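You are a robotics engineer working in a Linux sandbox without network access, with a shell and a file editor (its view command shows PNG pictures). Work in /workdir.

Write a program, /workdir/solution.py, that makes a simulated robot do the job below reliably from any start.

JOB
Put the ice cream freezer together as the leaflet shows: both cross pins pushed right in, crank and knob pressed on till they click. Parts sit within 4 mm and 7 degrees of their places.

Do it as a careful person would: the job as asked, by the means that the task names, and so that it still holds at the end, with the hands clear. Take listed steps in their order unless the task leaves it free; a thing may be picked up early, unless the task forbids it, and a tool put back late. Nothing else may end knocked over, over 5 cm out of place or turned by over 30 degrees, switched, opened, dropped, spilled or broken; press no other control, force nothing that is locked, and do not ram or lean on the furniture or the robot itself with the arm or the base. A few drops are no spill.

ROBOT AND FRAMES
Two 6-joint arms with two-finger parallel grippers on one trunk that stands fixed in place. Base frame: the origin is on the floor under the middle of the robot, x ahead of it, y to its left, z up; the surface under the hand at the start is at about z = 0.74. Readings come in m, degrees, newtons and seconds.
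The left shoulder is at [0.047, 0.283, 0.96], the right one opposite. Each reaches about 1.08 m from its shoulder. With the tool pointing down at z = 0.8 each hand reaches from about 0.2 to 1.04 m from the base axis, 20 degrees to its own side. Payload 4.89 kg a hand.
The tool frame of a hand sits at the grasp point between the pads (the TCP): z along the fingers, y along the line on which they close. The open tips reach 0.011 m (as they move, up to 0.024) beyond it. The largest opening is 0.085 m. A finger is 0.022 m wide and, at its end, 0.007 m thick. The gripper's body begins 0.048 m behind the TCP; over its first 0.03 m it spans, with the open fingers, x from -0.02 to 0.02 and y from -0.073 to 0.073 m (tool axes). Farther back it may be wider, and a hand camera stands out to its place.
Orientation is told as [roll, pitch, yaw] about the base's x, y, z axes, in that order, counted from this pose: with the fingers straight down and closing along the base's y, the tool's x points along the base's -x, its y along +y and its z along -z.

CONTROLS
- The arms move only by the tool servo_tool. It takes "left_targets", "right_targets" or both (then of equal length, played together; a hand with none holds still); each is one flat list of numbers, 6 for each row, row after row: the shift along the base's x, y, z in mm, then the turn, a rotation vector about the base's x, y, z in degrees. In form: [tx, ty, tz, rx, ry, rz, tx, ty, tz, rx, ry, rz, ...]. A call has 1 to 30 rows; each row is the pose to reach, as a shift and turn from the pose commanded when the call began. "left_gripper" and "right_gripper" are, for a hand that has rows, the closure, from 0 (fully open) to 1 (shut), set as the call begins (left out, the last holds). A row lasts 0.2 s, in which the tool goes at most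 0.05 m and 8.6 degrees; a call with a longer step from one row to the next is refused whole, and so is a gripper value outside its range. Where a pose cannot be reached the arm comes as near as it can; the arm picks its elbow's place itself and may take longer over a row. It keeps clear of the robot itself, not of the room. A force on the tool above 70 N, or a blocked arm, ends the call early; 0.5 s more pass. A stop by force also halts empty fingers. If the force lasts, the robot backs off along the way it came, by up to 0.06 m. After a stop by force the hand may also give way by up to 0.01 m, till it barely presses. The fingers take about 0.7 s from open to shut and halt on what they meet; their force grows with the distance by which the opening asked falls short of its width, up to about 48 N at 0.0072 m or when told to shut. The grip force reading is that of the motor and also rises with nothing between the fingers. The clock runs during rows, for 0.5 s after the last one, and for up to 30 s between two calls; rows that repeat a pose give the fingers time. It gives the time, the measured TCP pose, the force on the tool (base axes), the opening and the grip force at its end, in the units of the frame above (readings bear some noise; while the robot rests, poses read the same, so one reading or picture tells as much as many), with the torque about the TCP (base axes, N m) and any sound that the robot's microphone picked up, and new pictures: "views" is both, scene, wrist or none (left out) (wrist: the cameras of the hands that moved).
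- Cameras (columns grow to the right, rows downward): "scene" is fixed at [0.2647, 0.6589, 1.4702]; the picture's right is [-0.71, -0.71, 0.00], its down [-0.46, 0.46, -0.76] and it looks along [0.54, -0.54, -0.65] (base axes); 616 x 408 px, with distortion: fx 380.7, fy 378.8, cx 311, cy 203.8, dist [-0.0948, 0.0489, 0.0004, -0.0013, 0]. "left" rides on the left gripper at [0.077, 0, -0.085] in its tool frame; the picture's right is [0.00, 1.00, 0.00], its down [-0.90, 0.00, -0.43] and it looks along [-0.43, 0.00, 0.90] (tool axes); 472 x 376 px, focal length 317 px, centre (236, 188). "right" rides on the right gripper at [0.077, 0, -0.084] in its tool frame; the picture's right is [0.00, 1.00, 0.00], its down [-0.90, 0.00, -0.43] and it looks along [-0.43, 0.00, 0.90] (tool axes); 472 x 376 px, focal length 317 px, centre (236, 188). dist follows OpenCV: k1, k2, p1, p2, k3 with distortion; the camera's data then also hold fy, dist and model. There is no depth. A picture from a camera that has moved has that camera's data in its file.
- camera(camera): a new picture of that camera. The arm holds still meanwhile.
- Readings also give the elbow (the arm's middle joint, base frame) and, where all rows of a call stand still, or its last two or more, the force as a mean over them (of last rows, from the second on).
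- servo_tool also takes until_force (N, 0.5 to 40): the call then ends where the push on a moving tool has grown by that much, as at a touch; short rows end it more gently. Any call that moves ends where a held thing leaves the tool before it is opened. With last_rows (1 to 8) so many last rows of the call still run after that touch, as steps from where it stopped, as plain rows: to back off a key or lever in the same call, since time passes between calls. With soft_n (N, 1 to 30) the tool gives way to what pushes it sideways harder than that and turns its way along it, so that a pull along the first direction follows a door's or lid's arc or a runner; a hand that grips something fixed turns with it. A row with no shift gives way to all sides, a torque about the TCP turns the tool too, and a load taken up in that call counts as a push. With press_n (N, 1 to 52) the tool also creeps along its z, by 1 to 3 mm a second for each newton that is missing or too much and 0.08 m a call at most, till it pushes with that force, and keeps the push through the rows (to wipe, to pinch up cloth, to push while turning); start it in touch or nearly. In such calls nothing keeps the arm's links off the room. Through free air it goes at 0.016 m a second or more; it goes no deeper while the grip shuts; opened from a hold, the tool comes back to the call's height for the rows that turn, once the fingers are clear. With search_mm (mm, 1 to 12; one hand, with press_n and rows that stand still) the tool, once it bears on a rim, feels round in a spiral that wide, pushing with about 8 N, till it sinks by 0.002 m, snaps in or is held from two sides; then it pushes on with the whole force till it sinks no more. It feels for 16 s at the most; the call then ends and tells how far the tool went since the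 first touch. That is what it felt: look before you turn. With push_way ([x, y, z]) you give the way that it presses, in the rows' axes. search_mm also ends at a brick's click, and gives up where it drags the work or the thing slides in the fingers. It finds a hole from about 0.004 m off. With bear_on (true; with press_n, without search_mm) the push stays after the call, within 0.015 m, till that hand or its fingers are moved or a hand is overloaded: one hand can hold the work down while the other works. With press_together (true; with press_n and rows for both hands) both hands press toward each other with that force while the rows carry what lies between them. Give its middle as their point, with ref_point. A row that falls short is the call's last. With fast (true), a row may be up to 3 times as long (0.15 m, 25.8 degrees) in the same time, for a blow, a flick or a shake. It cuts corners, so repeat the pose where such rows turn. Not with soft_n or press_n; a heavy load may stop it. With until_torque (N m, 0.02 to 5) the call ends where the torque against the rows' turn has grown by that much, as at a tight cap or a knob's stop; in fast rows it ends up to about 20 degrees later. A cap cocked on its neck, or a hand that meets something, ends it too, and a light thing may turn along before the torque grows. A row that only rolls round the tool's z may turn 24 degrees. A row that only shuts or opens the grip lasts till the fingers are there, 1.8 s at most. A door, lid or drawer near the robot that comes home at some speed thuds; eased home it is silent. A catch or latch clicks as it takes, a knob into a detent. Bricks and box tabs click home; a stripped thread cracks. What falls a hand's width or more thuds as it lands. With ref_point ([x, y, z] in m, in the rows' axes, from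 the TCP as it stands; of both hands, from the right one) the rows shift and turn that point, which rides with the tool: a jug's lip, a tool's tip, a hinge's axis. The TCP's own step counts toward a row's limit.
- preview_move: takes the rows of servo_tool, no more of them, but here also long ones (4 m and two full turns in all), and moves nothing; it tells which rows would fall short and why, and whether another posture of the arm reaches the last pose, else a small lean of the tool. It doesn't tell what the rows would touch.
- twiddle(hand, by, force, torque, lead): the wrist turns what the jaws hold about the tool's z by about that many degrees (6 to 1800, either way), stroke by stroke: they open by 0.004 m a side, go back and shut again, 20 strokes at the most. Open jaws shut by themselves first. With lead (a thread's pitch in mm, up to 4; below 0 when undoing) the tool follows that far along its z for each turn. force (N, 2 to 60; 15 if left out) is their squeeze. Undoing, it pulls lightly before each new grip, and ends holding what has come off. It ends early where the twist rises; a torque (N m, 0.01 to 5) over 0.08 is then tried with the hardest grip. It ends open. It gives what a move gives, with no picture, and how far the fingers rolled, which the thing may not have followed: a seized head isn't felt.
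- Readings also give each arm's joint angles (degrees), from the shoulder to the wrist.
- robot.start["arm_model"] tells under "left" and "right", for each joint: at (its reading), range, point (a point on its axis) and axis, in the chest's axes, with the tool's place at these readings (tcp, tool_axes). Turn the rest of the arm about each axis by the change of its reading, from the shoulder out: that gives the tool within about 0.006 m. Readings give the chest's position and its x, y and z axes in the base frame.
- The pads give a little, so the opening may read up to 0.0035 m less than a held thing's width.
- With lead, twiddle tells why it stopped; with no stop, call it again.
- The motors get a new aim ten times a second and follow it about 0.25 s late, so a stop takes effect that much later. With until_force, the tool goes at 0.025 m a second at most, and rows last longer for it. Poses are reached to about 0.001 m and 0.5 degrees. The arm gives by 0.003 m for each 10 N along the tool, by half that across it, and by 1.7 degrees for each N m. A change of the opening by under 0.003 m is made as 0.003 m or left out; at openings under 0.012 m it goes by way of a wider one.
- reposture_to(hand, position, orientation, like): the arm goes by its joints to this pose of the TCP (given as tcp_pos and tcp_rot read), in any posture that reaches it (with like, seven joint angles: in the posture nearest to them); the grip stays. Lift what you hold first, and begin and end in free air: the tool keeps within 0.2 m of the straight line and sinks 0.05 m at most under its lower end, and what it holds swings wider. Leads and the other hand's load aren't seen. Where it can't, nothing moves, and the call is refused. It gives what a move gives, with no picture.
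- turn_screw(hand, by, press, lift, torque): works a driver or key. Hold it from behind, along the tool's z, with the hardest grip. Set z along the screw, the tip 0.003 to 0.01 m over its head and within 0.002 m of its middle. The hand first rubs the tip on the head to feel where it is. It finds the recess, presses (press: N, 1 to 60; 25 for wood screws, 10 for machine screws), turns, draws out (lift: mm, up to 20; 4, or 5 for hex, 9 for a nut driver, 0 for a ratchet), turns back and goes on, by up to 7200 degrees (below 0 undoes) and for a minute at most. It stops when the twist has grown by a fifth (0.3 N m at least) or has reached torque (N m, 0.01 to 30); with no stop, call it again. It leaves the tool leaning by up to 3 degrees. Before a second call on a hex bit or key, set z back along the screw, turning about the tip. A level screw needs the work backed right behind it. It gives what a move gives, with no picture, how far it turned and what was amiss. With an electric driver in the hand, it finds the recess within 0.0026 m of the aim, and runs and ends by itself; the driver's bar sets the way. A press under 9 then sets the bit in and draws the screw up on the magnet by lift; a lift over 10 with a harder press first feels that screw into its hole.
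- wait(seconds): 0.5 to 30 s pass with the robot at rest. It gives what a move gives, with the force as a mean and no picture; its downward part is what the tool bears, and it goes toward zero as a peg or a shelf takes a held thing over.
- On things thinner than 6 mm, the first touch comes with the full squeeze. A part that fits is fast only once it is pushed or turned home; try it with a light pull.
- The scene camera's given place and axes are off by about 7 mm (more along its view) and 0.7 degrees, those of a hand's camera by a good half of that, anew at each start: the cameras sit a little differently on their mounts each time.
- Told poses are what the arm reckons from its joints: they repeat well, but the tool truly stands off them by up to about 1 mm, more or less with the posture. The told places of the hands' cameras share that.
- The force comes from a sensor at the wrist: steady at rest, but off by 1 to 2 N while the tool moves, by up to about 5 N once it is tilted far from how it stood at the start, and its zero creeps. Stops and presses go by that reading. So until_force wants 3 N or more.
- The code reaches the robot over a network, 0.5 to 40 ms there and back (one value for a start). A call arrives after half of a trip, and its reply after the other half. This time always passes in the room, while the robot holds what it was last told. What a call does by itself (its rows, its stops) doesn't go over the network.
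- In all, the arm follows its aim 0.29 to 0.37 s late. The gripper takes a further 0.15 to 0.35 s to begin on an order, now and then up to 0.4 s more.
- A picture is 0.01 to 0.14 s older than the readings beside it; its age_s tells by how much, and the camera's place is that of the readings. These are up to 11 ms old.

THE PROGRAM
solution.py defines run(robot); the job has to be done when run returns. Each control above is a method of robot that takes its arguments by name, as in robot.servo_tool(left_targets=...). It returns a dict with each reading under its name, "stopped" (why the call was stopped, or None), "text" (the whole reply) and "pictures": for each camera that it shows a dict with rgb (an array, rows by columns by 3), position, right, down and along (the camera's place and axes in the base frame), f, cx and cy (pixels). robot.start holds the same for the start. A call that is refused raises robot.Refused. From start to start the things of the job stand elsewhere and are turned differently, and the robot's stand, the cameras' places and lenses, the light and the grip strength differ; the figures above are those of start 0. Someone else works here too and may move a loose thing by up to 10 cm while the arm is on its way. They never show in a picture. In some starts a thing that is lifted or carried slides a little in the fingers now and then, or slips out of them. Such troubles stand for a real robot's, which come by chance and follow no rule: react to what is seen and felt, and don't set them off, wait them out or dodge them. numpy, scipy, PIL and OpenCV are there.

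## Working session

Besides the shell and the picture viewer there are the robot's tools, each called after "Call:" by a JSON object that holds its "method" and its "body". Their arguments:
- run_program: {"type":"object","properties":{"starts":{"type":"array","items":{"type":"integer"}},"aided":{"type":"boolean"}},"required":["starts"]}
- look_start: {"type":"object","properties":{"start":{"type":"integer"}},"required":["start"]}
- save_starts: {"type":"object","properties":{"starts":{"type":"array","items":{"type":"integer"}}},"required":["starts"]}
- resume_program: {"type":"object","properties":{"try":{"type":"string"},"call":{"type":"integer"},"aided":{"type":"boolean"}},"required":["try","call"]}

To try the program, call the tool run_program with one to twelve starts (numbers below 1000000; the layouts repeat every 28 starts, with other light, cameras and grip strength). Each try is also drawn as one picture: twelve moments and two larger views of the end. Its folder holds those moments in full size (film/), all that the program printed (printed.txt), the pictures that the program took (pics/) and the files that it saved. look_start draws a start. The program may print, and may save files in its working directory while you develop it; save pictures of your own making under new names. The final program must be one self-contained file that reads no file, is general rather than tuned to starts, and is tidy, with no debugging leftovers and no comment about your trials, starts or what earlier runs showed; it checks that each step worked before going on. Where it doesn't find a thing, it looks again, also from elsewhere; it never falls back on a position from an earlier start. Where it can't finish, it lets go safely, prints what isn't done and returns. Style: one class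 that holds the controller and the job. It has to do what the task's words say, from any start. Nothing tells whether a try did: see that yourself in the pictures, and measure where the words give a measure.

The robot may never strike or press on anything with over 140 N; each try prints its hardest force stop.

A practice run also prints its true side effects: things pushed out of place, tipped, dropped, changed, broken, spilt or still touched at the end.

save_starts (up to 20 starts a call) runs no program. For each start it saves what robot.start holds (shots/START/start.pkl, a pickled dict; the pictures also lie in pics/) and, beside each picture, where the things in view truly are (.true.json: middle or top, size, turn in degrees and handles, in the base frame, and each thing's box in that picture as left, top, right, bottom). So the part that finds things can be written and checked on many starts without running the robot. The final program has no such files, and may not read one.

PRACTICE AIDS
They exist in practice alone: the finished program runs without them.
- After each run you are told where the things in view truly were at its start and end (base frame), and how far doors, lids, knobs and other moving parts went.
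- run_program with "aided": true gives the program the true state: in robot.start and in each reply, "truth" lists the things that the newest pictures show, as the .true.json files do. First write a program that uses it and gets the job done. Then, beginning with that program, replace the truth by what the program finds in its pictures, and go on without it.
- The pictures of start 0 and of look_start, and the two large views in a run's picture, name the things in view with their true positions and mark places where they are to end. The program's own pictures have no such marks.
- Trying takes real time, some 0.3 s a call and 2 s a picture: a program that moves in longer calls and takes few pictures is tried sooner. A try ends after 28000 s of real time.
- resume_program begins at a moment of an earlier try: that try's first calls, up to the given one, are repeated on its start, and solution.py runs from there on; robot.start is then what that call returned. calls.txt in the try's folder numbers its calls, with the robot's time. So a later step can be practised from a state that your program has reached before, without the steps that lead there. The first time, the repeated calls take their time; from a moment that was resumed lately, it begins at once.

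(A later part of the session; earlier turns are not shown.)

```bash
cd /workdir && cat src/g_job.py
```

```text
    # ---- handling

    def grip(self, thing, move):
        """Closes the fingers on a thing, unless it turns out to have been moved. Returns whether it is held."""
        self.use(move.hand)
        grasp, planned = move.grasp, thing.pose
        self.attempt = [(move.hand, planned @ grasp.pose)]
        self.travel(within_reach(self.hand, shifted(planned @ grasp.pose @ mm(z=-BACK), UP * 0.1)), MAX_OPENING)
        views = []
        for near in (False, True):
            if near:
                self.travel(thing.pose @ grasp.pose @ mm(z=-BACK), grasp.opening)
            views.append(self.look())
            moved = self.review(views[-1:], thing)
            if not self.track(thing, views[-1:]):
                self.refind(thing)
                return False
            if moved or displacement(thing.shape, thing.pose, planned) > 0.01:
                return False
        self.track(thing, views, (3, 3, 2.5))
        target = thing.pose @ grasp.pose
        if self.go(target @ mm(z=-BACK), target, until_force=5) and gap(self.tool, target)[0] > 3:
            self.go(target @ mm(z=-BACK))
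            raise RuntimeError(f'the fingers met something on the way to the {thing.name}')
        self.set_fingers(0)
        self.note('closed', self.opening * 1000, grasp.width * 1000)
        if abs(self.opening + 0.0007 - grasp.width) > 0.0025:
            self.let_go(grasp.opening)
            raise RuntimeError(f'the fingers missed the {thing.name}')
        view = self.look()
        self.load, self.grasp, self.origin = thing, grasp, SimpleNamespace(**vars(thing))
        self.in_hand = inverse(view.tool) @ thing.pose
        self.in_hand[1, 3] -= apply(self.in_hand, grasp.pivot)[1]
        T = fit(thing.shape, view.tool @ self.in_hand, [view], self.others(thing), GRIPPED, self.grip_frame(view.tool))
        self.note('gripped', agreement(thing.shape, T, [view], self.others(thing))[0], difference(T, view.tool @ self.in_hand))
        self.in_hand = inverse(view.tool) @ T
        return True

    def pick(self, thing, move):
        """Grips a thing and lifts it. Returns whether it is held."""
        if not self.grip(thing, move):
            return False
        lift = 0.04 * self.seat(thing)[1] if thing.fitted else LIFT * UP
        thing.carrier, thing.fitted, self.clicked = None, False, False
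        self.go(shifted(self.aim, lift), step=0.01)
        self.measure_load(self.look())
        return True

    def refind(self, thing):
        """Looks for a thing that is not where it was expected."""
        if thing.carrier:
            views = self.look_at(apply(thing.pose, thing.shape.middle), 0.33, 2)
            self.follow(self.things['tub' if thing.fitted else thing.carrier], views)
            if self.track(thing, views):
                return
        self.locate(thing)

    def grip_frame(self, tool):
        """Axes at the held spot: level, along the closing line, and upward."""
        closing = tool[:3, 1]
        level = unit(np.cross(closing, UP))
        axes = np.stack([level, closing, np.cross(level, closing)], 1)
        return pose(apply(tool @ self.in_hand, self.grasp.pivot), axes)

    def check_hold(self):
        """Notices a part that has slipped out, and where it will have fallen."""
        thing = self.load
        if self.opening > self.grasp.width - 0.0045 and 'left the tool' not in (self.reading['stopped'] or ''):
            return
        self.load, self.attempt = None, []
        if np.linalg.norm((thing.pose - self.origin.pose)[:2, 3]) < 0.01:
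            vars(thing).update(vars(self.origin))
        elif self.at_seat(thing):
            self.settle(thing, np.eye(4))
        else:
            thing.lost = True
        self.go(within_reach(self.hand, shifted(self.aim, UP * 0.04)))
        raise RuntimeError(f'the {thing.name} slipped out')

    def measure_load(self, view):
        """Sees whether the held part has slid or turned in the fingers."""
        self.check_hold()
        load, tool = self.load, view.tool
        shape, others, frame = load.shape, self.others(load), self.grip_frame(tool)
        prior = T = tool @ self.in_hand
        overhang = abs(apply(inverse(frame) @ prior, shape.middle)[0])
        swing = np.array([0, 0, 0, 0, min(8, 600 * overhang), 0])
        sagged, spread = SAGGED + swing, SLID + swing
        if load.kind == 'paddle' and overhang < 0.02:
            sagged = spread = np.array([0.1, 0.1, 4, 0.1, 0.1, 0.1])
        score = agreement(shape, prior, [view], others)[0]
        for freedom, gain in ((sagged, 0.05), (spread, 0.15)):
            guess = fit(shape, prior, [view], others, freedom, frame, (9, 5, 2.5))
            better = agreement(shape, guess, [view], others)[0]
            if better > max(score + gain, 0.45):
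                T, score = guess, better
        if score < 0.6:
            slides = grid((-3 * spread[0], 3.1 * spread[0]), (-36, 9), 1.5 * spread[0]) / 1000 @ frame[:3, [0, 2]].T
            turned = [frame @ turn(y=angle) @ inverse(frame) @ prior for angle in np.linspace(-4, 4, 21) * spread[4]]
            guess = better_match(shape, T, [(R[:3, :3], apply(R, shape.anchor) + slides) for R in turned],
                                 [view], others, spread, frame)
            # The wider the swing, the clearer the picture has to show it.
            if agreement(shape, guess, [view], others)[0] > score + 0.006 * gap(guess, T)[1]:
                T = guess
        self.note('load', load.name, agreement(shape, prior, [view], others)[0], *([] if T is prior else [agreement(shape, T, [view], others)[0], difference(inverse(frame) @ T @ mm(*1000 * self.grasp.pivot), inverse(frame) @ prior @ mm(*1000 * self.grasp.pivot))]))
        self.in_hand, load.pose = inverse(tool) @ T, T

    def let_go(self, opening):
        self.load = None
        self.set_fingers(opening)
        self.go(self.aim @ mm(z=-BACK), step=0.015)

    def set_down(self, T):
        thing = self.load
        self.travel(shifted(T, UP * LIFT) @ inverse(self.in_hand))
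        self.measure_load(self.look())
        target = T @ inverse(self.in_hand)
        self.go(shifted(target, UP * 0.012), shifted(target, -UP * 0.004), until_force=8 if thing.kind == 'tub' else 4)
        self.note('set', difference(thing.pose, T))
        self.let_go(self.grasp.opening)
        thing.pose = levelled(thing.shape, T, TABLE)
        thing.lost = not self.follow(thing, [self.look()])

    def drag(self, thing):
        """Draws a thing that the fingers cannot take hold of toward free room."""
        points, middle = apply(thing.pose, thing.shape.cloud), apply(thing.pose, thing.shape.middle)
        spot = points[(points[:, 2] - 0.1 * np.linalg.norm(points - middle, axis=1)).argmax()]
        neighbours, table = cKDTree(self.cloud(self.others(thing))), cKDTree(self.table.spots)
        options = []
        for angle in range(0, 360, 30):
            shift = 0.045 * np.array([cos(angle), sin(angle), 0])
            now, *passing, then = (neighbours.query(points + share * shift)[0].min() for share in (0, 0.3, 0.6, 1))
            inset = self.table.inset[table.query((middle + shift)[:2])[1]]
            if min(*passing, then) > min(now - 0.001, 0.01) and inset > 0.03 and not thing.carrier:
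                merit = min(then, 0.06) + min(inset, 0.08) - 2 * max(0, middle[0] + shift[0] - 0.82)
                options.append((merit + self.chance.uniform(0, 0.01), angle, shift))
        for _, _, shift in sorted(options, reverse=True):
            with suppress(RuntimeError):
                hand, tool = self.poke(thing, spot, UP, shift)
                break
        else:
            thing.lost = True
            raise RuntimeError(f'there is no way to take the {thing.name}')
        tool = shifted(tool, tool[:3, 2] * [0.006, 0.006, 0])
        self.use(hand)
        self.travel(shifted(tool, UP * 0.02), 0)
        self.go(shifted(tool, -UP * 0.007), step=0.004, until_force=3)
        for _ in range(3):
            if self.tool[2, 3] > tool[2, 3] - 0.009:
                self.go(shifted(self.aim, shift / 3), step=0.005, press_n=4, push_way=[0, 0, -1])
        self.go(shifted(self.aim, UP * 0.03))
        thing.pose, thing.lost = shifted(thing.pose, shift), True

    def settle(self, thing, twin):
        """Notes that a part has gone into its seat; a pin stays as far out as it was left."""
        seat, way = self.seat(thing)
        out = self.distance_out(thing) if thing.kind == 'pin' else 0
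        thing.pose, thing.fitted = shifted(seat @ twin, way * out / 1000), True
        thing.carrier = GOES_ON[thing.kind] if thing.kind in ('paddle', 'knob') else 'tub'

    def at_seat(self, thing):
        """Whether a part that is let go here is caught by its seat."""
        if thing.name not in ORDER:
            return False
        seat, way = self.seat(thing)
        offset = (thing.pose - seat)[:3, 3]
        return np.linalg.norm(np.cross(offset, way)) < 0.01 and (thing.kind != 'pin' or offset @ way < 0.03)

    def sight_seat(self, thing, view):
        """Measures the held part and what it goes onto in one picture."""
        self.measure_load(view)
        tub = self.things['tub']
        if not self.track(tub, [view]) and self.review([view]):
            raise RuntimeError('something has been moved')
        if thing.kind in GOES_ON:
            self.track(self.things[GOES_ON[thing.kind]], [view])

    def insert(self, twin):
        """Brings the held part into its seat and lets go."""
        thing = self.load
        free, aim, goal, enough = FITTINGS[thing.kind]
        touch = 3 if thing.kind == 'pin' else 4
        # A paddle leans a little outward, so that the finger passes the dasher's shaft.
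        lean = turn(y=(-1.3 if thing.name.endswith('1') else 1.3) * (thing.kind == 'paddle'))

        def tool_at(out, aside=0):
            seat, way = self.seat(thing)
            return shifted(seat @ lean @ twin @ inverse(self.in_hand), (way * out + aside) / 1000)

        def depth():
            return 1000 * (self.tool - tool_at(0))[:3, 3] @ way

        def sideways(offset):
            return offset - way * (offset @ way)

        def push(to, force, step=0.005):
            return self.go(shifted(self.aim, way * (to - depth()) / 1000), step=step, until_force=force, soft_n=1)

        def work_in():
            if thing.kind == 'pin' and push(32, touch, 0.002):
                return
            for _ in range(3):
                if not push(goal, touch) or depth() < goal + 3 or thing.kind not in ('pin', 'paddle') and depth() > 20:
                    break
            for radius in (1.5, 2.5, 3.5):
                if thing.kind == 'frame' and 2.5 < depth() < 24:
                    to_middle = (self.things['tub'].pose - self.seat(thing)[0])[:3, 3] * [1000, 1000, 0]
                    self.stir(tool_at(depth(), to_middle), radius, 4)
            if thing.kind == 'lid' and depth() < 10:
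                self.stir(self.aim, 1, 14)
            if thing.kind not in ('pin', 'paddle', 'lid') and depth() < enough + 2:
                push(goal, 10)

        def stroke(offset, drift):
            """Returns how far (mm) the part went astray, to be allowed for next time; None if it is in."""
            view = self.look()
            self.sight_seat(thing, view)
            if posture(self.hand, tool_at(0)).span > 0.81:
                raise RuntimeError(f'as it is held now, the {thing.name} does not reach its seat')
            across = unit(np.cross(way, view.camera[:3, 2]))
            aside = np.array(offset) @ [np.cross(across, way), across]
            self.go(tool_at(aim, aside - drift), until_force=touch)
            work_in()
            steered = thing.pose
            self.sight_seat(thing, self.look())
            self.note('insert', thing.name, self.distance_out(thing, twin))
            if self.distance_out(thing, twin) < enough:
                return None
            lead = thing.shape.corners[(apply(thing.pose, thing.shape.corners) @ way).argmin()]
            home, steered, actual = (1000 * apply(T, lead) for T in (self.seat(thing)[0] @ twin, steered, thing.pose))
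            # A part that gives way in the fingers does so toward the opening.
            return sideways(0.7 * (steered - home - aside) - 1.5 * (actual - steered))

        def draw_back(to):
            self.go(shifted(self.aim, way * max(0, to - depth()) / 1000), step=0.01)

        self.travel(tool_at(free))
        self.sight_seat(thing, self.look())
        way = self.seat(thing)[1]
        try:
            self.go(tool_at(free), tool_at(aim), until_force=touch)
            # The arm stops a little beside its aim; each stroke allows for what the last one showed.
            drift = sideways(1000 * (self.tool - self.aim)[:3, 3])
            for offset in ((0, 0), (0, 0), (0, 0), (1.5, 0), (-1.5, 0), (0, 1.5), (0, -1.5), (3, 0), (-3, 0)):
                miss = stroke(offset, drift)
                if miss is None:
                    self.settle(thing, twin)
                    self.let_go(self.release_opening(self.grasp))
                    return
                drift = np.clip(drift + miss, -2, 2)
                draw_back(aim)
            raise RuntimeError(f'the {thing.name} does not go in')
        finally:
            if self.load:
                draw_back(free)

    def stir(self, centre, radius, force):
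        """Presses down while circling, so that an edge that has caught comes free."""
        circle = [shifted(centre, radius / 1000 * np.array([cos(a), sin(a), 0])) for a in range(0, 361, 30)]
        self.play(circle + [centre] * 3, press_n=force, push_way=[0, 0, -1])

    def distance_out(self, thing, twin=np.eye(4)):
        """How far (mm) a part's highest-standing corner is out of its seat."""
        seat, way = self.seat(thing)
        return 1000 * ((apply(thing.pose, thing.shape.corners) - apply(seat @ twin, thing.shape.corners)) @ way).max()

    def standing_out(self, thing, views):
        """How far (mm) the pictures show a fitted part out of its seat; None if they do not show it."""
        seat, way = self.seat(thing)
        shape, others = shape_of('paddle ends') if thing.kind == 'paddle' else thing.shape, self.others(thing)
        spread = SEATED + np.r_[2 * abs(way), 0, 0, 0]

        def out_at(T):
            return 1000 * (apply(T, shape.middle) - apply(seat, shape.middle)) @ way

        T = fit(shape, thing.pose, views, others, spread)
        if agreement(shape, T, views, others)[0] < 0.7:
            places = apply(T, shape.anchor) + np.outer(np.arange(FITTINGS[thing.kind][1]) - out_at(T), way) / 1000
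            other = better_match(shape, T, [(T[:3, :3], places)], views, others, spread)
            T = max(T, other, key=lambda guess: agreement(thing.shape, guess, views, others)[0])
        score, amount = max(agreement(model, T, views, others) for model in (shape, thing.shape))
        self.note('seated', thing.name, score, amount, out_at(T))
        if amount < 0.1 or score < SEEN:
            return None
        self.relocate(thing, T)
        return out_at(T)

    def press(self, thing):
        """Presses a part home with the shut fingertips, the crank and the knob until they click."""
        seat, way = self.seat(thing)
        ends = apply(thing.pose, thing.shape.corners[np.linalg.norm(thing.shape.corners[:, :2], axis=1) < 0.015])
        hand, tool = self.poke(thing, ends[ends @ way > (ends @ way).max() - 0.001].mean(0), way)
        home = shifted(tool, way * ((apply(seat, thing.shape.middle) - apply(thing.pose, thing.shape.middle)) @ way))
        self.use(hand)
        self.travel(shifted(tool, way * 0.02), 0)
        if not self.go(shifted(home, -way * 0.006), until_force=3 if thing.kind == 'pin' else 6):
            self.go(shifted(tool, way * 0.02))
            thing.lost = True
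            raise RuntimeError(f'the {thing.name} is not in its seat')
        out = 1000 * (self.tool - home)[:3, 3] @ way
        for force in (12, 22, 32, 42, 52):
            if thing.kind in CLICKS and not self.clicked:
                self.play([self.aim] * 8, press_n=force, push_way=(-way).tolist())
                out = 1000 * (self.tool - home)[:3, 3] @ way
        self.note('pressed', thing.name, out, self.clicked)
        self.go(shifted(self.aim, way * 0.02), step=0.01)
        thing.pose = shifted(thing.pose, (home - tool)[:3, 3] + way * max(0, out) / 1000)
        if thing.kind in CLICKS and (out > 2.5 or not self.clicked and self.setbacks < 2):
            raise RuntimeError(f'the {thing.name} is not home yet')
        if thing.kind in CLICKS and not self.clicked:
            print(f'The {thing.name} goes no deeper, but no click was heard.')

    def askew(self, thing):
        """By how many degrees a fitted part is turned out of line."""
        period = thing.shape.period
        return (difference(thing.pose, self.seat(thing)[0])[5] + period / 2) % period - period / 2

    def align(self, thing, views):
        """Turns the dasher or the crank in line with the frame's seats. Returns whether it already is."""
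        if not self.track(thing, views):
            self.track(thing, self.look_at(apply(thing.pose, thing.shape.middle), 0.28, 2))
        error = self.askew(thing)
        self.note('align', thing.name, error)
        move = abs(error) > TURNS_FREELY[thing.kind] and self.plan(thing, [(thing.pose @ turn(z=-error), 0)])
        if move and self.grip(thing, move):
            error, held = self.askew(thing), self.tool @ self.in_hand
            self.note('turning', thing.name, error)
            self.load = None
            self.play([held @ turn(z=-angle) @ inverse(self.in_hand) for angle in np.linspace(0, error, 25)])
            self.relocate(thing, thing.pose @ turn(z=-error))
            self.let_go(self.release_opening(self.grasp))
        return not move

    def put_back(self):
        """Sets whatever the hand holds down on a free spot."""
        thing = self.load
        cloud, options = self.cloud(self.others(thing)), [(np.inf, 0, None)]
        for T, cost in self.stands(thing, hand=self.hand) + [(self.origin.pose, 2)] * (not self.origin.carrier):
            drop = max(0, 0.002 - headroom(T @ inverse(self.in_hand), self.grasp.opening))
            T = shifted(T, UP * drop)
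            tool = T @ inverse(self.in_hand)
            cost += 200 * drop + max(strain(self.hand, tool), strain(self.hand, shifted(tool, UP * LIFT)))
            if np.isfinite(cost):
                cost += self.crowding(thing, T, self.hand, self.grasp, None, cloud)
                options.append((cost + self.chance.uniform(0, 0.5 * self.setbacks), len(options), T))
        if min(options)[2] is None:
            raise LookupError(f'there is no place to put the {thing.name} down')
        self.set_down(min(options)[2])

    # ---- steps

    def persist(self, step, *arguments):
        """Repeats a step until it reports success."""
        self.setbacks, self.attempt, self.failed, shaken = 0, [], [], False
        for _ in range(30):
            try:
                if self.load:
                    self.check_hold()
                    self.put_back()
                lost = [thing for thing in self.things.values() if thing.lost]
                if lost:
                    self.locate(lost[0])
                elif shaken:
                    shaken, tub = False, self.things['tub']
                    tub.lost = not self.follow(tub, self.look_at(apply(tub.pose, tub.shape.anchor), 0.38, 2))
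                elif step(*arguments):
                    return
            except (RuntimeError, self.robot.Refused) as trouble:
                print(f'Trying again: {trouble}')
                self.setbacks, self.failed, shaken = self.setbacks + 1, self.failed + self.attempt, True
                if self.setbacks > 8:
                    break
        raise LookupError('too many attempts')

    def place_tub(self):
        """Stands the tub where both hands can work on it, with its label toward the robot."""
        tub = self.things['tub']
        site, blockers = self.work_site()
        self.note('site', site[:2, 3], [thing.name for thing in blockers])
        if site is tub.pose:
            self.travel(tool_pose(tub.pose[:3, 3] + [-0.19, 0, 0.21], 0, 25), MAX_OPENING)
            self.find_label([self.look()])
            return site is tub.pose
        for thing in blockers:
            move = self.plan(thing, self.stands(thing, [SimpleNamespace(shape=tub.shape, pose=site)]))
            if move:
                break
        else:
            thing, move = tub, self.next_move(tub, self.stands(tub) if blockers else [(site, 0)])
        if move is None:
            raise RuntimeError('there is no way to take the tub')
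        if self.pick(thing, move):
            self.set_down(move.target)
        return False

    def check_seat(self, thing):
        """Looks at a fitted part. Returns how far (mm) it stands out of its seat, and the views."""
        tub, views = self.things['tub'], [self.look()]
        self.track(tub, views)
        out = self.standing_out(thing, views)
        if out is None:
            views = self.look_at(apply(thing.pose, thing.shape.middle) + UP * 0.05, 0.28, 2)
            self.follow(tub, views)
            out = self.standing_out(thing, views)
        if out is None:
            thing.lost = True
            raise RuntimeError(f'the {thing.name} is not in its seat')
        return out, views

    def install(self, name):
        """Takes the next step toward having a part in its seat. Returns whether it is seen to be there."""
        thing = self.things[name]
        if thing.fitted:
            out, views = self.check_seat(thing)
            if thing.kind in CLICKS and not self.clicked:
                self.press(thing)
                views = [self.look()]
            elif out > {'paddle': 2.5, 'pin': 1.5}.get(thing.kind, np.inf):
                self.press(thing)
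                out, views = self.check_seat(thing)
            if out < (4.5 if thing.kind == 'pin' else 6) or thing.kind in CLICKS:
                turning = [other for other in (thing, self.things[thing.carrier]) if other.kind in TURNS_FREELY]
                return all(self.align(other, views) for other in turning)
        seat, way = self.seat(thing)
        move = self.next_move(thing, [(seat @ twin, 0) for twin in self.twins(thing)], way)
        if move is None:
            self.drag(thing)
        elif self.pick(thing, move):
            if move.last:
                self.insert(inverse(seat) @ move.target)
            else:
                self.set_down(move.target)
        return False

    def inspect(self):
        """Steps back to look at the finished freezer. Returns whether the pins are still right in."""
        tub = self.things['tub']
        self.use('left')
        self.travel(tool_pose(tub.pose[:3, 3] + [-0.24, 0, 0.32], 0, 20), MAX_OPENING)
        views = [self.look()]
        self.track(tub, views)
        for pin in (self.things['pin 1'], self.things['pin 2']):
            if not pin.fitted or (self.standing_out(pin, views) or 0) > 5:
                self.install(pin.name)
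                return False
        return True

    def give_up(self):
        """Lets go of anything still held and takes the hand clear."""
        troubles = LookupError, RuntimeError, self.robot.Refused
        with suppress(*troubles):
            if self.load:
                self.put_back()
        with suppress(*troubles):
            if self.load:
                self.go(shifted(self.aim, -UP * (self.aim[2, 3] - TABLE)), until_force=5)
                self.let_go(self.grasp.opening)
        with suppress(*troubles):
            self.go(within_reach(self.hand, shifted(self.aim, UP * 0.05)), until_force=12)
            self.park()

    def run(self):
        to_do = list(ORDER)
        try:
            self.take_stock()
            self.persist(self.place_tub)
            while to_do:
                self.persist(self.install, to_do[0])
                to_do.pop(0)
            self.persist(self.inspect)
            print('The freezer is put together.')
        except (LookupError, RuntimeError, self.robot.Refused) as trouble:
            print(f'Stopped ({trouble}). Not done: {", ".join(to_do) or "the last check"}.')
            self.give_up()


def run(robot):
    FreezerAssembly(robot).run()
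```

```bash
cd /workdir && cat src/a_head.py src/e_job.py
```

```text
"""Assembles the ice cream freezer with two arms and their hand cameras.

Parts are found by matching models of them to the pictures. Every grasp is
chosen so that the part can also be set in its place with it; a part that lies
badly for that is first set down another way. Poses are 4 x 4 matrices in
metres, the models' dimensions are in millimetres and angles are in degrees.
"""
from contextlib import suppress
from functools import lru_cache
from itertools import product
from types import SimpleNamespace

import cv2
import numpy as np
from scipy.spatial import cKDTree
from scipy.spatial.transform import Rotation

TABLE = 0.74
UP = np.array([0.0, 0.0, 1.0])
SIDE = {'left': 1, 'right': -1}
MAX_OPENING = 0.0853


# ---------------------------------------------------------------- poses

def unit(v):
    return np.asarray(v, float) / np.linalg.norm(v, axis=-1, keepdims=True)


def sin(angle):
    return np.sin(np.radians(angle))


def cos(angle):
    return np.cos(np.radians(angle))


def grid(x, y, step):
    return np.array(list(product(np.arange(*x, step), np.arange(*y, step))))


def pose(position=(0, 0, 0), rotation=np.eye(3)):
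    T = np.eye(4)
    T[:3, :3], T[:3, 3] = rotation, position
    return T


def turn(x=0.0, y=0.0, z=0.0):
    """The pose turned by this rotation vector."""
    return pose(rotation=cv2.Rodrigues(np.radians(np.array([x, y, z], float)))[0])


def mm(x=0.0, y=0.0, z=0.0):
    return pose(np.array([x, y, z]) / 1000)


def inverse(T):
    return pose(-T[:3, 3] @ T[:3, :3], T[:3, :3].T)


def apply(T, points):
    return np.asarray(points) @ T[:3, :3].T + T[:3, 3]


def shifted(T, shift):
    return pose(T[:3, 3] + shift, T[:3, :3])


def difference(T, origin):
    """Shift (mm) and rotation vector, in base axes, that lead from origin to T."""
    spin = Rotation.from_matrix(T[:3, :3] @ origin[:3, :3].T).as_rotvec(degrees=True)
    return np.r_[(T[:3, 3] - origin[:3, 3]) * 1000, spin]


def stepped(T, step):
    """The converse of difference."""
    return pose(T[:3, 3] + step[:3] / 1000, turn(*step[3:])[:3, :3] @ T[:3, :3])


def gap(T, other):
    """Distance (mm) and angle between two poses."""
    return np.linalg.norm(difference(T, other).reshape(2, 3), axis=1)


DOWN = pose(rotation=np.diag([-1.0, 1.0, -1.0]))


def told_pose(reading, hand):
    rotation = Rotation.from_euler('xyz', reading[hand + '_tcp_rot'], degrees=True)
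    return pose(reading[hand + '_tcp_pos'], rotation.as_matrix()) @ DOWN


def tool_pose(position, yaw=0.0, tilt=0.0):
    """Fingers down, swung forward by tilt, then turned by yaw."""
    return pose(position) @ turn(z=yaw) @ turn(y=-tilt) @ DOWN


# ---------------------------------------------------------------- the job

ORDER = ('can', 'dasher', 'paddle 1', 'paddle 2', 'lid', 'frame', 'pin 1', 'pin 2', 'crank', 'knob')
SURVEY = ((0.60, 0.45, 1.08, 0, 10), (0.58, 0.27, 1.04, -20, 15), (0.60, 0.08, 1.08, 0, 10),
          (0.76, 0.02, 1.05, 70, 0), (0.78, 0.45, 1.05, -75, 0))
SECOND_SURVEY = ((0.70, 0.35, 1.10, 30, 10), (0.75, 0.10, 1.08, -40, 5), (0.55, 0.0, 1.12, 20, 15),
                 (0.80, 0.30, 1.04, 110, 0), (0.65, 0.60, 1.10, -40, 5))
FOUND, SEEN = 0.55, 0.42
BACK, LIFT = 60, 0.03

# How far (mm, degrees) a fit may stray: on the table, in a seat, under closing fingers, pushed or sagging in them.
LOOSE = np.array([10, 10, 0.2, 0.2, 0.2, 10])
SEATED = np.array([1, 1, 0.2, 0.1, 0.1, 3])
GRIPPED = np.array([1.5, 0.2, 0.2, 0.3, 0.3, 3])
SLID = np.array([1, 0.3, 4, 1, 1, 2])
SAGGED = np.array([0.2, 0.2, 4, 0.3, 1, 0.5])

# For each part, in mm out of its seat: where it hovers, is aimed, is steered to and is far enough in to let go.
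FITTINGS = {'can': (150, 60, -2, 4), 'dasher': (145, 122, -2, 4), 'paddle': (135, 87, 48, 62), 'lid': (108, 86, -2, 4),
            'frame': (72, 50, -2, 4), 'pin': (50, 42, -2, 15), 'crank': (48, 25, -1, 8), 'knob': (52, 30, -1, 8)}
GOES_ON = {'dasher': 'can', 'paddle': 'dasher', 'lid': 'dasher', 'frame': 'dasher', 'crank': 'frame', 'knob': 'crank'}
CLICKS = ('crank', 'knob')

# The parts that turn freely in their seats, and by how many degrees they may be out of line.
TURNS_FREELY = {'dasher': 4.5, 'crank': 2.2}


class FreezerAssembly:
    """The controller and the job.

    A step that goes wrong raises RuntimeError and is tried afresh; LookupError ends the job.
    """

    def __init__(self, robot):
        self.robot = robot
        self.reading = robot.start
        self.lens = {hand: inverse(told_pose(robot.start, hand)) @ camera_pose(robot.start['pictures'][hand])
                     for hand in SIDE}
        self.mounting = {hand: np.eye(4) for hand in SIDE}
        self.hand = 'right'
        self.aim = self.tool
        self.load = self.in_hand = self.grasp = self.origin = None
        self.things = {}
        self.table = None
        self.chance = np.random.default_rng(0)
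        self.setbacks, self.attempt, self.failed = 0, [], []
        self.clicked = False

    # ---- moving

    @property
    def tool(self):
        return told_pose(self.reading, self.hand)

    @property
    def opening(self):
        return float(np.clip(self.reading[self.hand + '_width'], 0, MAX_OPENING))

    def listen(self, reply):
        self.clicked |= 'snap' in reply.get('heard', '')
        return reply

    def play(self, poses, opening=None, **options):
        """Runs the poses as rows. Returns whether a touch that was asked for ended them."""
        while poses:
            rows = [difference(T, self.aim) for T in poses[:30]]
            count = next((k for k, row in enumerate(rows) if np.linalg.norm(row[3:]) > 160), len(rows))
            call = {self.hand + '_targets': np.ravel(rows[:count]).tolist(), **options}
            if opening is not None:
                call[self.hand + '_gripper'] = float(np.clip(1 - opening / MAX_OPENING, 0, 1))
            self.reading = self.listen(self.robot.servo_tool(**call))
            stop = self.reading['stopped'] or ''
            error = difference(self.tool, poses[count - 1])
            if any('out of reach' in key for key in self.reading) and np.linalg.norm(error[:3]) > 3:
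                stop += ' the arm fell short'
            astray = stop or {'soft_n', 'press_n'} & set(options) or (gap(self.tool, poses[count - 1]) > (1.5, 1)).any()
            self.aim = stepped(poses[count - 1], error if astray else 0.2 * error)
            if self.load:
                self.load.pose = self.tool @ self.in_hand
            if 'as was asked' in stop:
                return True
            if 'left the tool' in stop and self.load:
                self.check_hold()
            elif stop and 'left the tool' not in stop:
                raise RuntimeError(stop.strip())
            poses, opening = line(self.aim, poses[-1]) if stop else poses[count:], None
        return False

    def go(self, *targets, step=0.02, **options):
        stops = [self.aim, *targets]
        return self.play([T for a, b in zip(stops, stops[1:]) for T in line(a, b, step)] + stops[-1:], **options)

    def set_fingers(self, opening):
        self.play([self.aim] * 4, opening)

    def others(self, *these):
        return [thing for thing in self.things.values() if all(thing is not this for this in these) and not thing.lost]

    @staticmethod
    def cloud(things):
        return np.vstack([np.zeros((0, 3))] + [apply(thing.pose, thing.shape.cloud) for thing in things])

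    def route(self, target, opening):
        """The lowest clear way to the target: the poses up and across, and those of the way down."""
        start, hand = self.aim, self.hand
        cloud = self.cloud(self.others(self.load))
        pivot = apply(self.in_hand, self.load.shape.middle) if self.load else np.zeros(3)
        step = 0.045 if not self.load else 0.015 if self.load.name == 'tub' else 0.03
        if self.load:
            tree, load = cKDTree(cloud), apply(self.in_hand, thinned(self.load.shape.cloud, 1500))

        def room(T):
            nearest = min(hand_clearance(T, opening, cloud), arm_clearance(hand, T, cloud), headroom(T, opening))
            if self.load:
                points = apply(T, load)
                distances = tree.query(points, distance_upper_bound=ROOMY)[0]
                nearest = min(nearest, points[:, 2].min() - TABLE, distances.min())
            return nearest

        def margin(T):
            if np.linalg.norm((T - start)[:3, 3]) < 0.025 and ends[0][1] < 0.001:
                return -1
            return min(0.015, *(np.clip(least, 0.0005, 0.005) + 0.2 * np.linalg.norm((T - end)[:2, 3])
                                for end, least in ends))

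        def clear(*stops):
            return all(room(T) >= margin(T) for a, b in zip(stops, stops[1:]) for T in line(a, b, 0.02))

        def climb(end, height):
            """Stops from an end up to the height: straight, or first drawing aside from what overhangs it."""
            for size, angle in [(0, 0), *product((0.015, 0.04), range(0, 360, 45))]:
                foot = shifted(end, size * np.array([cos(angle), sin(angle), 0.5]))
                stops = [end, foot, within_reach(hand, shifted(foot, UP * max(0, height - apply(foot, pivot)[2])))]
                if (size == 0 or np.isfinite(strain(hand, foot))) and clear(*stops):
                    return stops
            return None

        def swept(stops):
            legs = [sweep(hand, a, b, pivot, step) for a, b in zip(stops, stops[1:]) if gap(a, b).max() > 0.1]
            if not all(legs):
                return None
            poses = sum(legs, stops[:1])
            return [T for a, b in zip(poses, poses[1:]) for T in line(a, b, 0.048, 8.2)]

        ends = [(T, 0.7 * room(T) - 0.001) for T in (start, target)]
        far = np.linalg.norm((target - start)[:2, 3]) > 0.06
        lowest = max(apply(start, pivot)[2], apply(target, pivot)[2], TABLE + 0.24 if far and not self.load else 0)
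        for rise, detour in product((0, 0.02, 0.04, 0.07, 0.1, 0.14, 0.2), (False, True)):
            up, down = climb(start, lowest + rise), climb(target, lowest + rise)
            if up is None or down is None or (detour and self.load and rise < 0.1):
                continue
            middle = [within_reach(hand, tool_pose((up[-1] + down[-1])[:3, 3] / 2))] * detour
            across, down = swept(up + middle + down[-1:]), swept(down[::-1])
            if across is not None and down is not None and clear(start, *across):
                return across, down
        raise RuntimeError('no clear way there')

    def travel(self, target, opening=None):
        """Goes to the target on a clear way, feeling for anything unforeseen on the way down."""
        across, down = self.route(target, max(self.opening, opening or 0))
        top = across[-1] if across else self.aim
        if top[2, 3] < target[2, 3] + 0.01 or target[2, 3] > TABLE + 0.3:
            across, down = across + down + [target], []
        self.play(across, opening)
        if self.play(down, opening, until_force=12):
            self.go(top)
            self.review([self.look()])
            raise RuntimeError('something was in the way')

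    def park(self):
        self.travel(tool_pose((0.42, 0.6 * SIDE[self.hand], 1.12)), MAX_OPENING)

    def use(self, hand):
        if hand != self.hand:
            self.park()
            self.hand = hand
            self.aim = self.tool

    # ---- looking

    def look(self):
        picture = self.listen(self.robot.camera(camera=self.hand))['pictures'][self.hand]
        view = make_view(picture, self.hand, camera_pose(picture) @ inverse(self.lens[self.hand]), self.opening)
        mount(view, self.mounting[self.hand])
        return view

    def survey(self, stations):
        views = []
        for hand in sorted(SIDE, key=lambda name: name != self.hand):
            self.use(hand)
            for x, y, z, yaw, tilt in stations:
                self.travel(tool_pose((x, y * SIDE[hand], z), yaw * SIDE[hand], tilt), MAX_OPENING)
                views.append(self.look())
        return views

    def viewpoints(self, point, distance, count):
        """Poses of the working hand from which its camera sees the point, from different sides."""
        cloud, options = self.cloud(self.others()), []
        for yaw, tilt, away in product(range(-150, 151, 25), (-15, 0, 15, 30), (distance, 0.8 * distance)):
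            tool = tool_pose((0, 0, 0), yaw, tilt)
            eye = np.array([0.077, 0, -0.085])
            tool = shifted(tool, point - apply(tool, eye + away * np.array([-sin(29), 0, cos(29)])))
            cost = strain(self.hand, tool) + 2 * (away < distance)
            if np.isfinite(cost):
                options.append((cost, yaw, tool, apply(tool, eye)))
        chosen, yaws = [], []
        for blocked, (_, yaw, tool, eye) in product((False, True), sorted(options, key=lambda o: o[0])):
            if len(chosen) == count or any(abs(yaw - other) < 60 for other in yaws):
                continue
            screens = [thing for thing in self.others() if thing.kind in ('tub', 'can', 'leaflet')]
            if blocked or not any(hidden(thing.shape, *apply(inverse(thing.pose), [eye, point])[:, None])[0]
                                  for thing in screens):
                if min(hand_clearance(tool, MAX_OPENING, cloud), arm_clearance(self.hand, tool, cloud)) > 0.02:
                    chosen.append(tool)
                    yaws.append(yaw)
        return chosen

    def look_at(self, point, distance, count):
        if not self.viewpoints(point, distance, 1):
            self.use('left' if self.hand == 'right' else 'right')
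        views = []
        for tool in self.viewpoints(point, distance, count):
            self.travel(tool, MAX_OPENING)
            views.append(self.look())
        return views

    def map_table(self, views):
        """Finds the table top: points on it, each with its distance from the edge."""
        cells = grid((0.3, 1.4), (-1, 1), 0.005)
        votes = 0
        for view in views:
            spots = pixel(view, project(view, np.c_[cells, np.full(len(cells), TABLE)]))
            votes = votes + view.free[spots] * (view.colours[-1][spots] - 0.45)
        mask = (votes > 0).reshape(-1, len(np.unique(cells[:, 1]))).astype(np.uint8)
        mask = cv2.morphologyEx(mask, cv2.MORPH_OPEN, np.ones((7, 7), np.uint8))
        outlines = cv2.findContours(mask, cv2.RETR_EXTERNAL, cv2.CHAIN_APPROX_SIMPLE)[0]
        if not outlines:
            raise LookupError('the table is not in sight')
        hull = cv2.convexHull(np.vstack([o for o in outlines if len(outlines) == 1 or cv2.contourArea(o) > 400]))
        mask = cv2.fillConvexPoly(np.zeros_like(mask), hull, 1)
        inset = cv2.distanceTransform(mask, cv2.DIST_L2, 5).ravel() * 0.005
        self.table = SimpleNamespace(spots=cells[inset > 0], inset=inset[inset > 0])

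    def add(self, name, T, carrier=None):
        """Notes a thing; carrier names what it stands in, if that is not the table."""
        kind = name.split()[0]
        self.things[name] = SimpleNamespace(name=name, kind=kind, shape=shape_of(kind), pose=T, carrier=carrier,
                                            fitted=False, lost=False)

    def recalibrate(self, views, reaches):
        parts = [thing for thing in self.things.values() if thing.kind not in ('leaflet', 'paddle')]
        for hand in SIDE:
            own = [view for view in views if view.hand == hand]
            self.mounting[hand] = calibrate(own, parts, self.mounting[hand], reaches)
            for view in own:
                mount(view, self.mounting[hand])
        for thing in parts:
            self.relocate(thing, fit(thing.shape, thing.pose, views, self.others(thing)))

    def open_spots(self, kind):
        """Where on the table such a thing can be: the leaflet well in from the edge, the parts not behind it."""
        spots = self.table.spots
        if kind == 'leaflet':
            return spots[self.table.inset > 0.05]
        if 'leaflet' in self.things:
            x, y, _ = apply(inverse(self.things['leaflet'].pose), np.c_[spots, np.full(len(spots), TABLE)]).T
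            spots = spots[(abs(x) > 0.22) | (y < 0)]
        return spots

    def discover(self, names, views, least):
        for name in names:
            if name in self.things:
                continue
            kind = name.split()[0]
            rests = shape_of(kind).rests[:3 if kind in CLICKS else 1]
            score, T = search(shape_of(kind), rests, self.open_spots(kind), views, self.others())
            if score > least:
                self.add(name, T)
            if score > least and name == 'holder':
                self.add('paddle 1', T @ mm(0, -28, 14), name)
                self.add('paddle 2', T @ mm(0, 28, 14), name)

    def take_stock(self):
        """Calibrates the cameras and finds the table and all that is on it."""
        rounds = ((('tub', 'leaflet'), 0.4), (('frame', 'can'), 0.5), (('lid', 'holder', 'dasher'), 0.5),
                  (('crank', 'pin 1', 'pin 2', 'knob'), FOUND))
        names = [name for group, _ in rounds for name in group]
        self.use('left')
        views = self.survey(SURVEY)
        for hand in SIDE:
            self.mounting[hand] = rough_mounting([view for view in views if view.hand == hand])
        self.recalibrate(views, (6, 4))
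        self.map_table(views)
        for group, least in rounds:
            self.discover(group, views, least)
            self.recalibrate(views, (6, 4, 2.5))
        if any(name not in self.things for name in names):
            second = self.survey(SECOND_SURVEY)
            self.discover(names, second, FOUND)
            views += second
            self.discover(names, views, 0.4)
            self.recalibrate(views, (4, 2.5))
        missing = [name for name in names if name not in self.things]
        if missing:
            raise LookupError('not found: ' + ', '.join(missing))
        self.find_label(views)

    def find_label(self, views):
        """Turns the tub's model so that its -y side is the labelled one."""
        tub = self.things['tub']
        patch = np.array([[r * cos(a), r * sin(a), z] for a in range(-106, -73, 4)
                          for z in range(52, 82, 4) for r in [78.5 + z * 0.0843]]) / 1000
        votes = 0.0
        for view, (side, sign) in product(views, ((np.eye(4), 1), (turn(z=180), -1))):
            points = apply(tub.pose @ side, patch)
            facing = unit(view.camera[:3, 3] - points.mean(0)) @ -(tub.pose @ side)[:3, 1]
            seen = unobstructed(view, points, self.others(tub)) & (facing > 0.3)
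            votes += sign * facing * (seen * (0.6 - view.colours[OAK][pixel(view, project(view, points))])).mean()
        if votes < 0:
            tub.pose = tub.pose @ turn(z=180)
        self.note('label', votes)

    def riders(self, thing):
        """What stands in or on a thing, and on that in turn."""
        return [rider for other in self.things.values() if other.carrier == thing.name
                for rider in [other] + self.riders(other)]

    def relocate(self, thing, T):
        """Notes a thing's new pose; what it carries goes along."""
        for rider in self.riders(thing):
            rider.pose = T @ inverse(thing.pose) @ rider.pose
        thing.pose, thing.lost = T, False

    def track(self, thing, views, reaches=(9, 5, 2.5)):
        """Refines a thing's pose. Returns whether the pictures show it about there."""
        shape, others = thing.shape, self.others(thing)
        if thing.fitted:
            T, spread = fit(shape, thing.pose, views, others, SEATED, reaches=reaches[1:]), SEATED
        else:
            prior = levelled(shape, thing.pose, TABLE + 0.014 * bool(thing.carrier))
            T, spread = fit(shape, thing.pose, views, others, LOOSE, reaches=reaches, prior=prior), LOOSE
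        if thing.kind in TURNS_FREELY and (thing.fitted or thing.kind == 'dasher' and T[2, 2] > 0.9):
            trials = [((T @ turn(z=angle))[:3, :3], apply(T, [shape.anchor])) for angle in range(-90, 90, 6)]
            T = better_match(shape, T, trials, views, others, spread)
        if thing.kind == 'tub' and (gap(T, thing.pose) > (3, 2)).any():
            places = apply(T, shape.anchor) + grid((-0.009, 0.01), (-0.009, 0.01), 0.003) @ np.eye(2, 3)
            trials = [((T @ turn(z=angle))[:3, :3], places) for angle in range(-34, 35, 2)]
            T = better_match(shape, T, trials, views, others, spread)
        score, amount = agreement(shape, T, views, others)
        self.note('track', thing.name, score, amount, difference(T, thing.pose))
        if amount < 0.1 or score < SEEN:
            return False
        self.relocate(thing, T)
        return True

    def seek(self, thing, views, radius, least=FOUND):
        """Searches the pictures for a thing near where it last was, lying any way on the table."""
        spots = self.open_spots(thing.kind)
        spots = spots[np.linalg.norm(spots - apply(thing.pose, thing.shape.anchor)[:2], axis=1) < radius]
        riders = self.riders(thing)
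        score, T = search(thing.shape, thing.shape.rests, spots, views, self.others(thing, *riders))
        self.note('seek', thing.name, score, T)
        if score < (0.6 * least if riders else least):
            return False
        if thing.kind in ('tub', 'holder') and T[:3, 0] @ thing.pose[:3, 0] < 0:
            T = T @ turn(z=180)
        self.relocate(thing, T)
        thing.carrier, thing.fitted = None, False
        return not riders or self.track(thing, views)

    def follow(self, thing, views):
        """Like track, for a thing that may have been pushed some way."""
        return (self.track(thing, views) or self.track(thing, views, (20, 14, 9, 5, 2.5))
                or self.seek(thing, views, 0.14))

    def review(self, views, *excepted):
        """Follows loose things that the pictures show to have been moved. Returns whether there were any."""
        moved = False
        for thing in self.others(self.load, self.things['leaflet'], *excepted):
            if not thing.carrier:
                score, amount = agreement(thing.shape, thing.pose, views, self.others(thing))
                if score < 0.35 and amount > (0.15 if thing.kind == 'tub' else 0.5):
                    before = thing.pose
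                    thing.lost = not self.follow(thing, views)
                    moved |= thing.lost or gap(thing.pose, before)[0] > 8
        return moved

    def locate(self, thing):
        """Finds a thing that is not where it was, first nearby, then anywhere on the table."""
        thing.lost = True
        views = self.look_at(np.r_[apply(thing.pose, thing.shape.middle)[:2], TABLE + 0.02], 0.38, 2)
        self.review(views, thing)
        if self.seek(thing, views, 0.25) or not thing.fitted and self.track(thing, views):
            return
        for stations, least in ((SURVEY, FOUND), (SECOND_SURVEY, 0.48)):
            views = self.survey(stations)
            self.review(views, thing)
            if self.seek(thing, views, 2, least):
                return
        raise LookupError(f'the {thing.name} is nowhere in sight')
```

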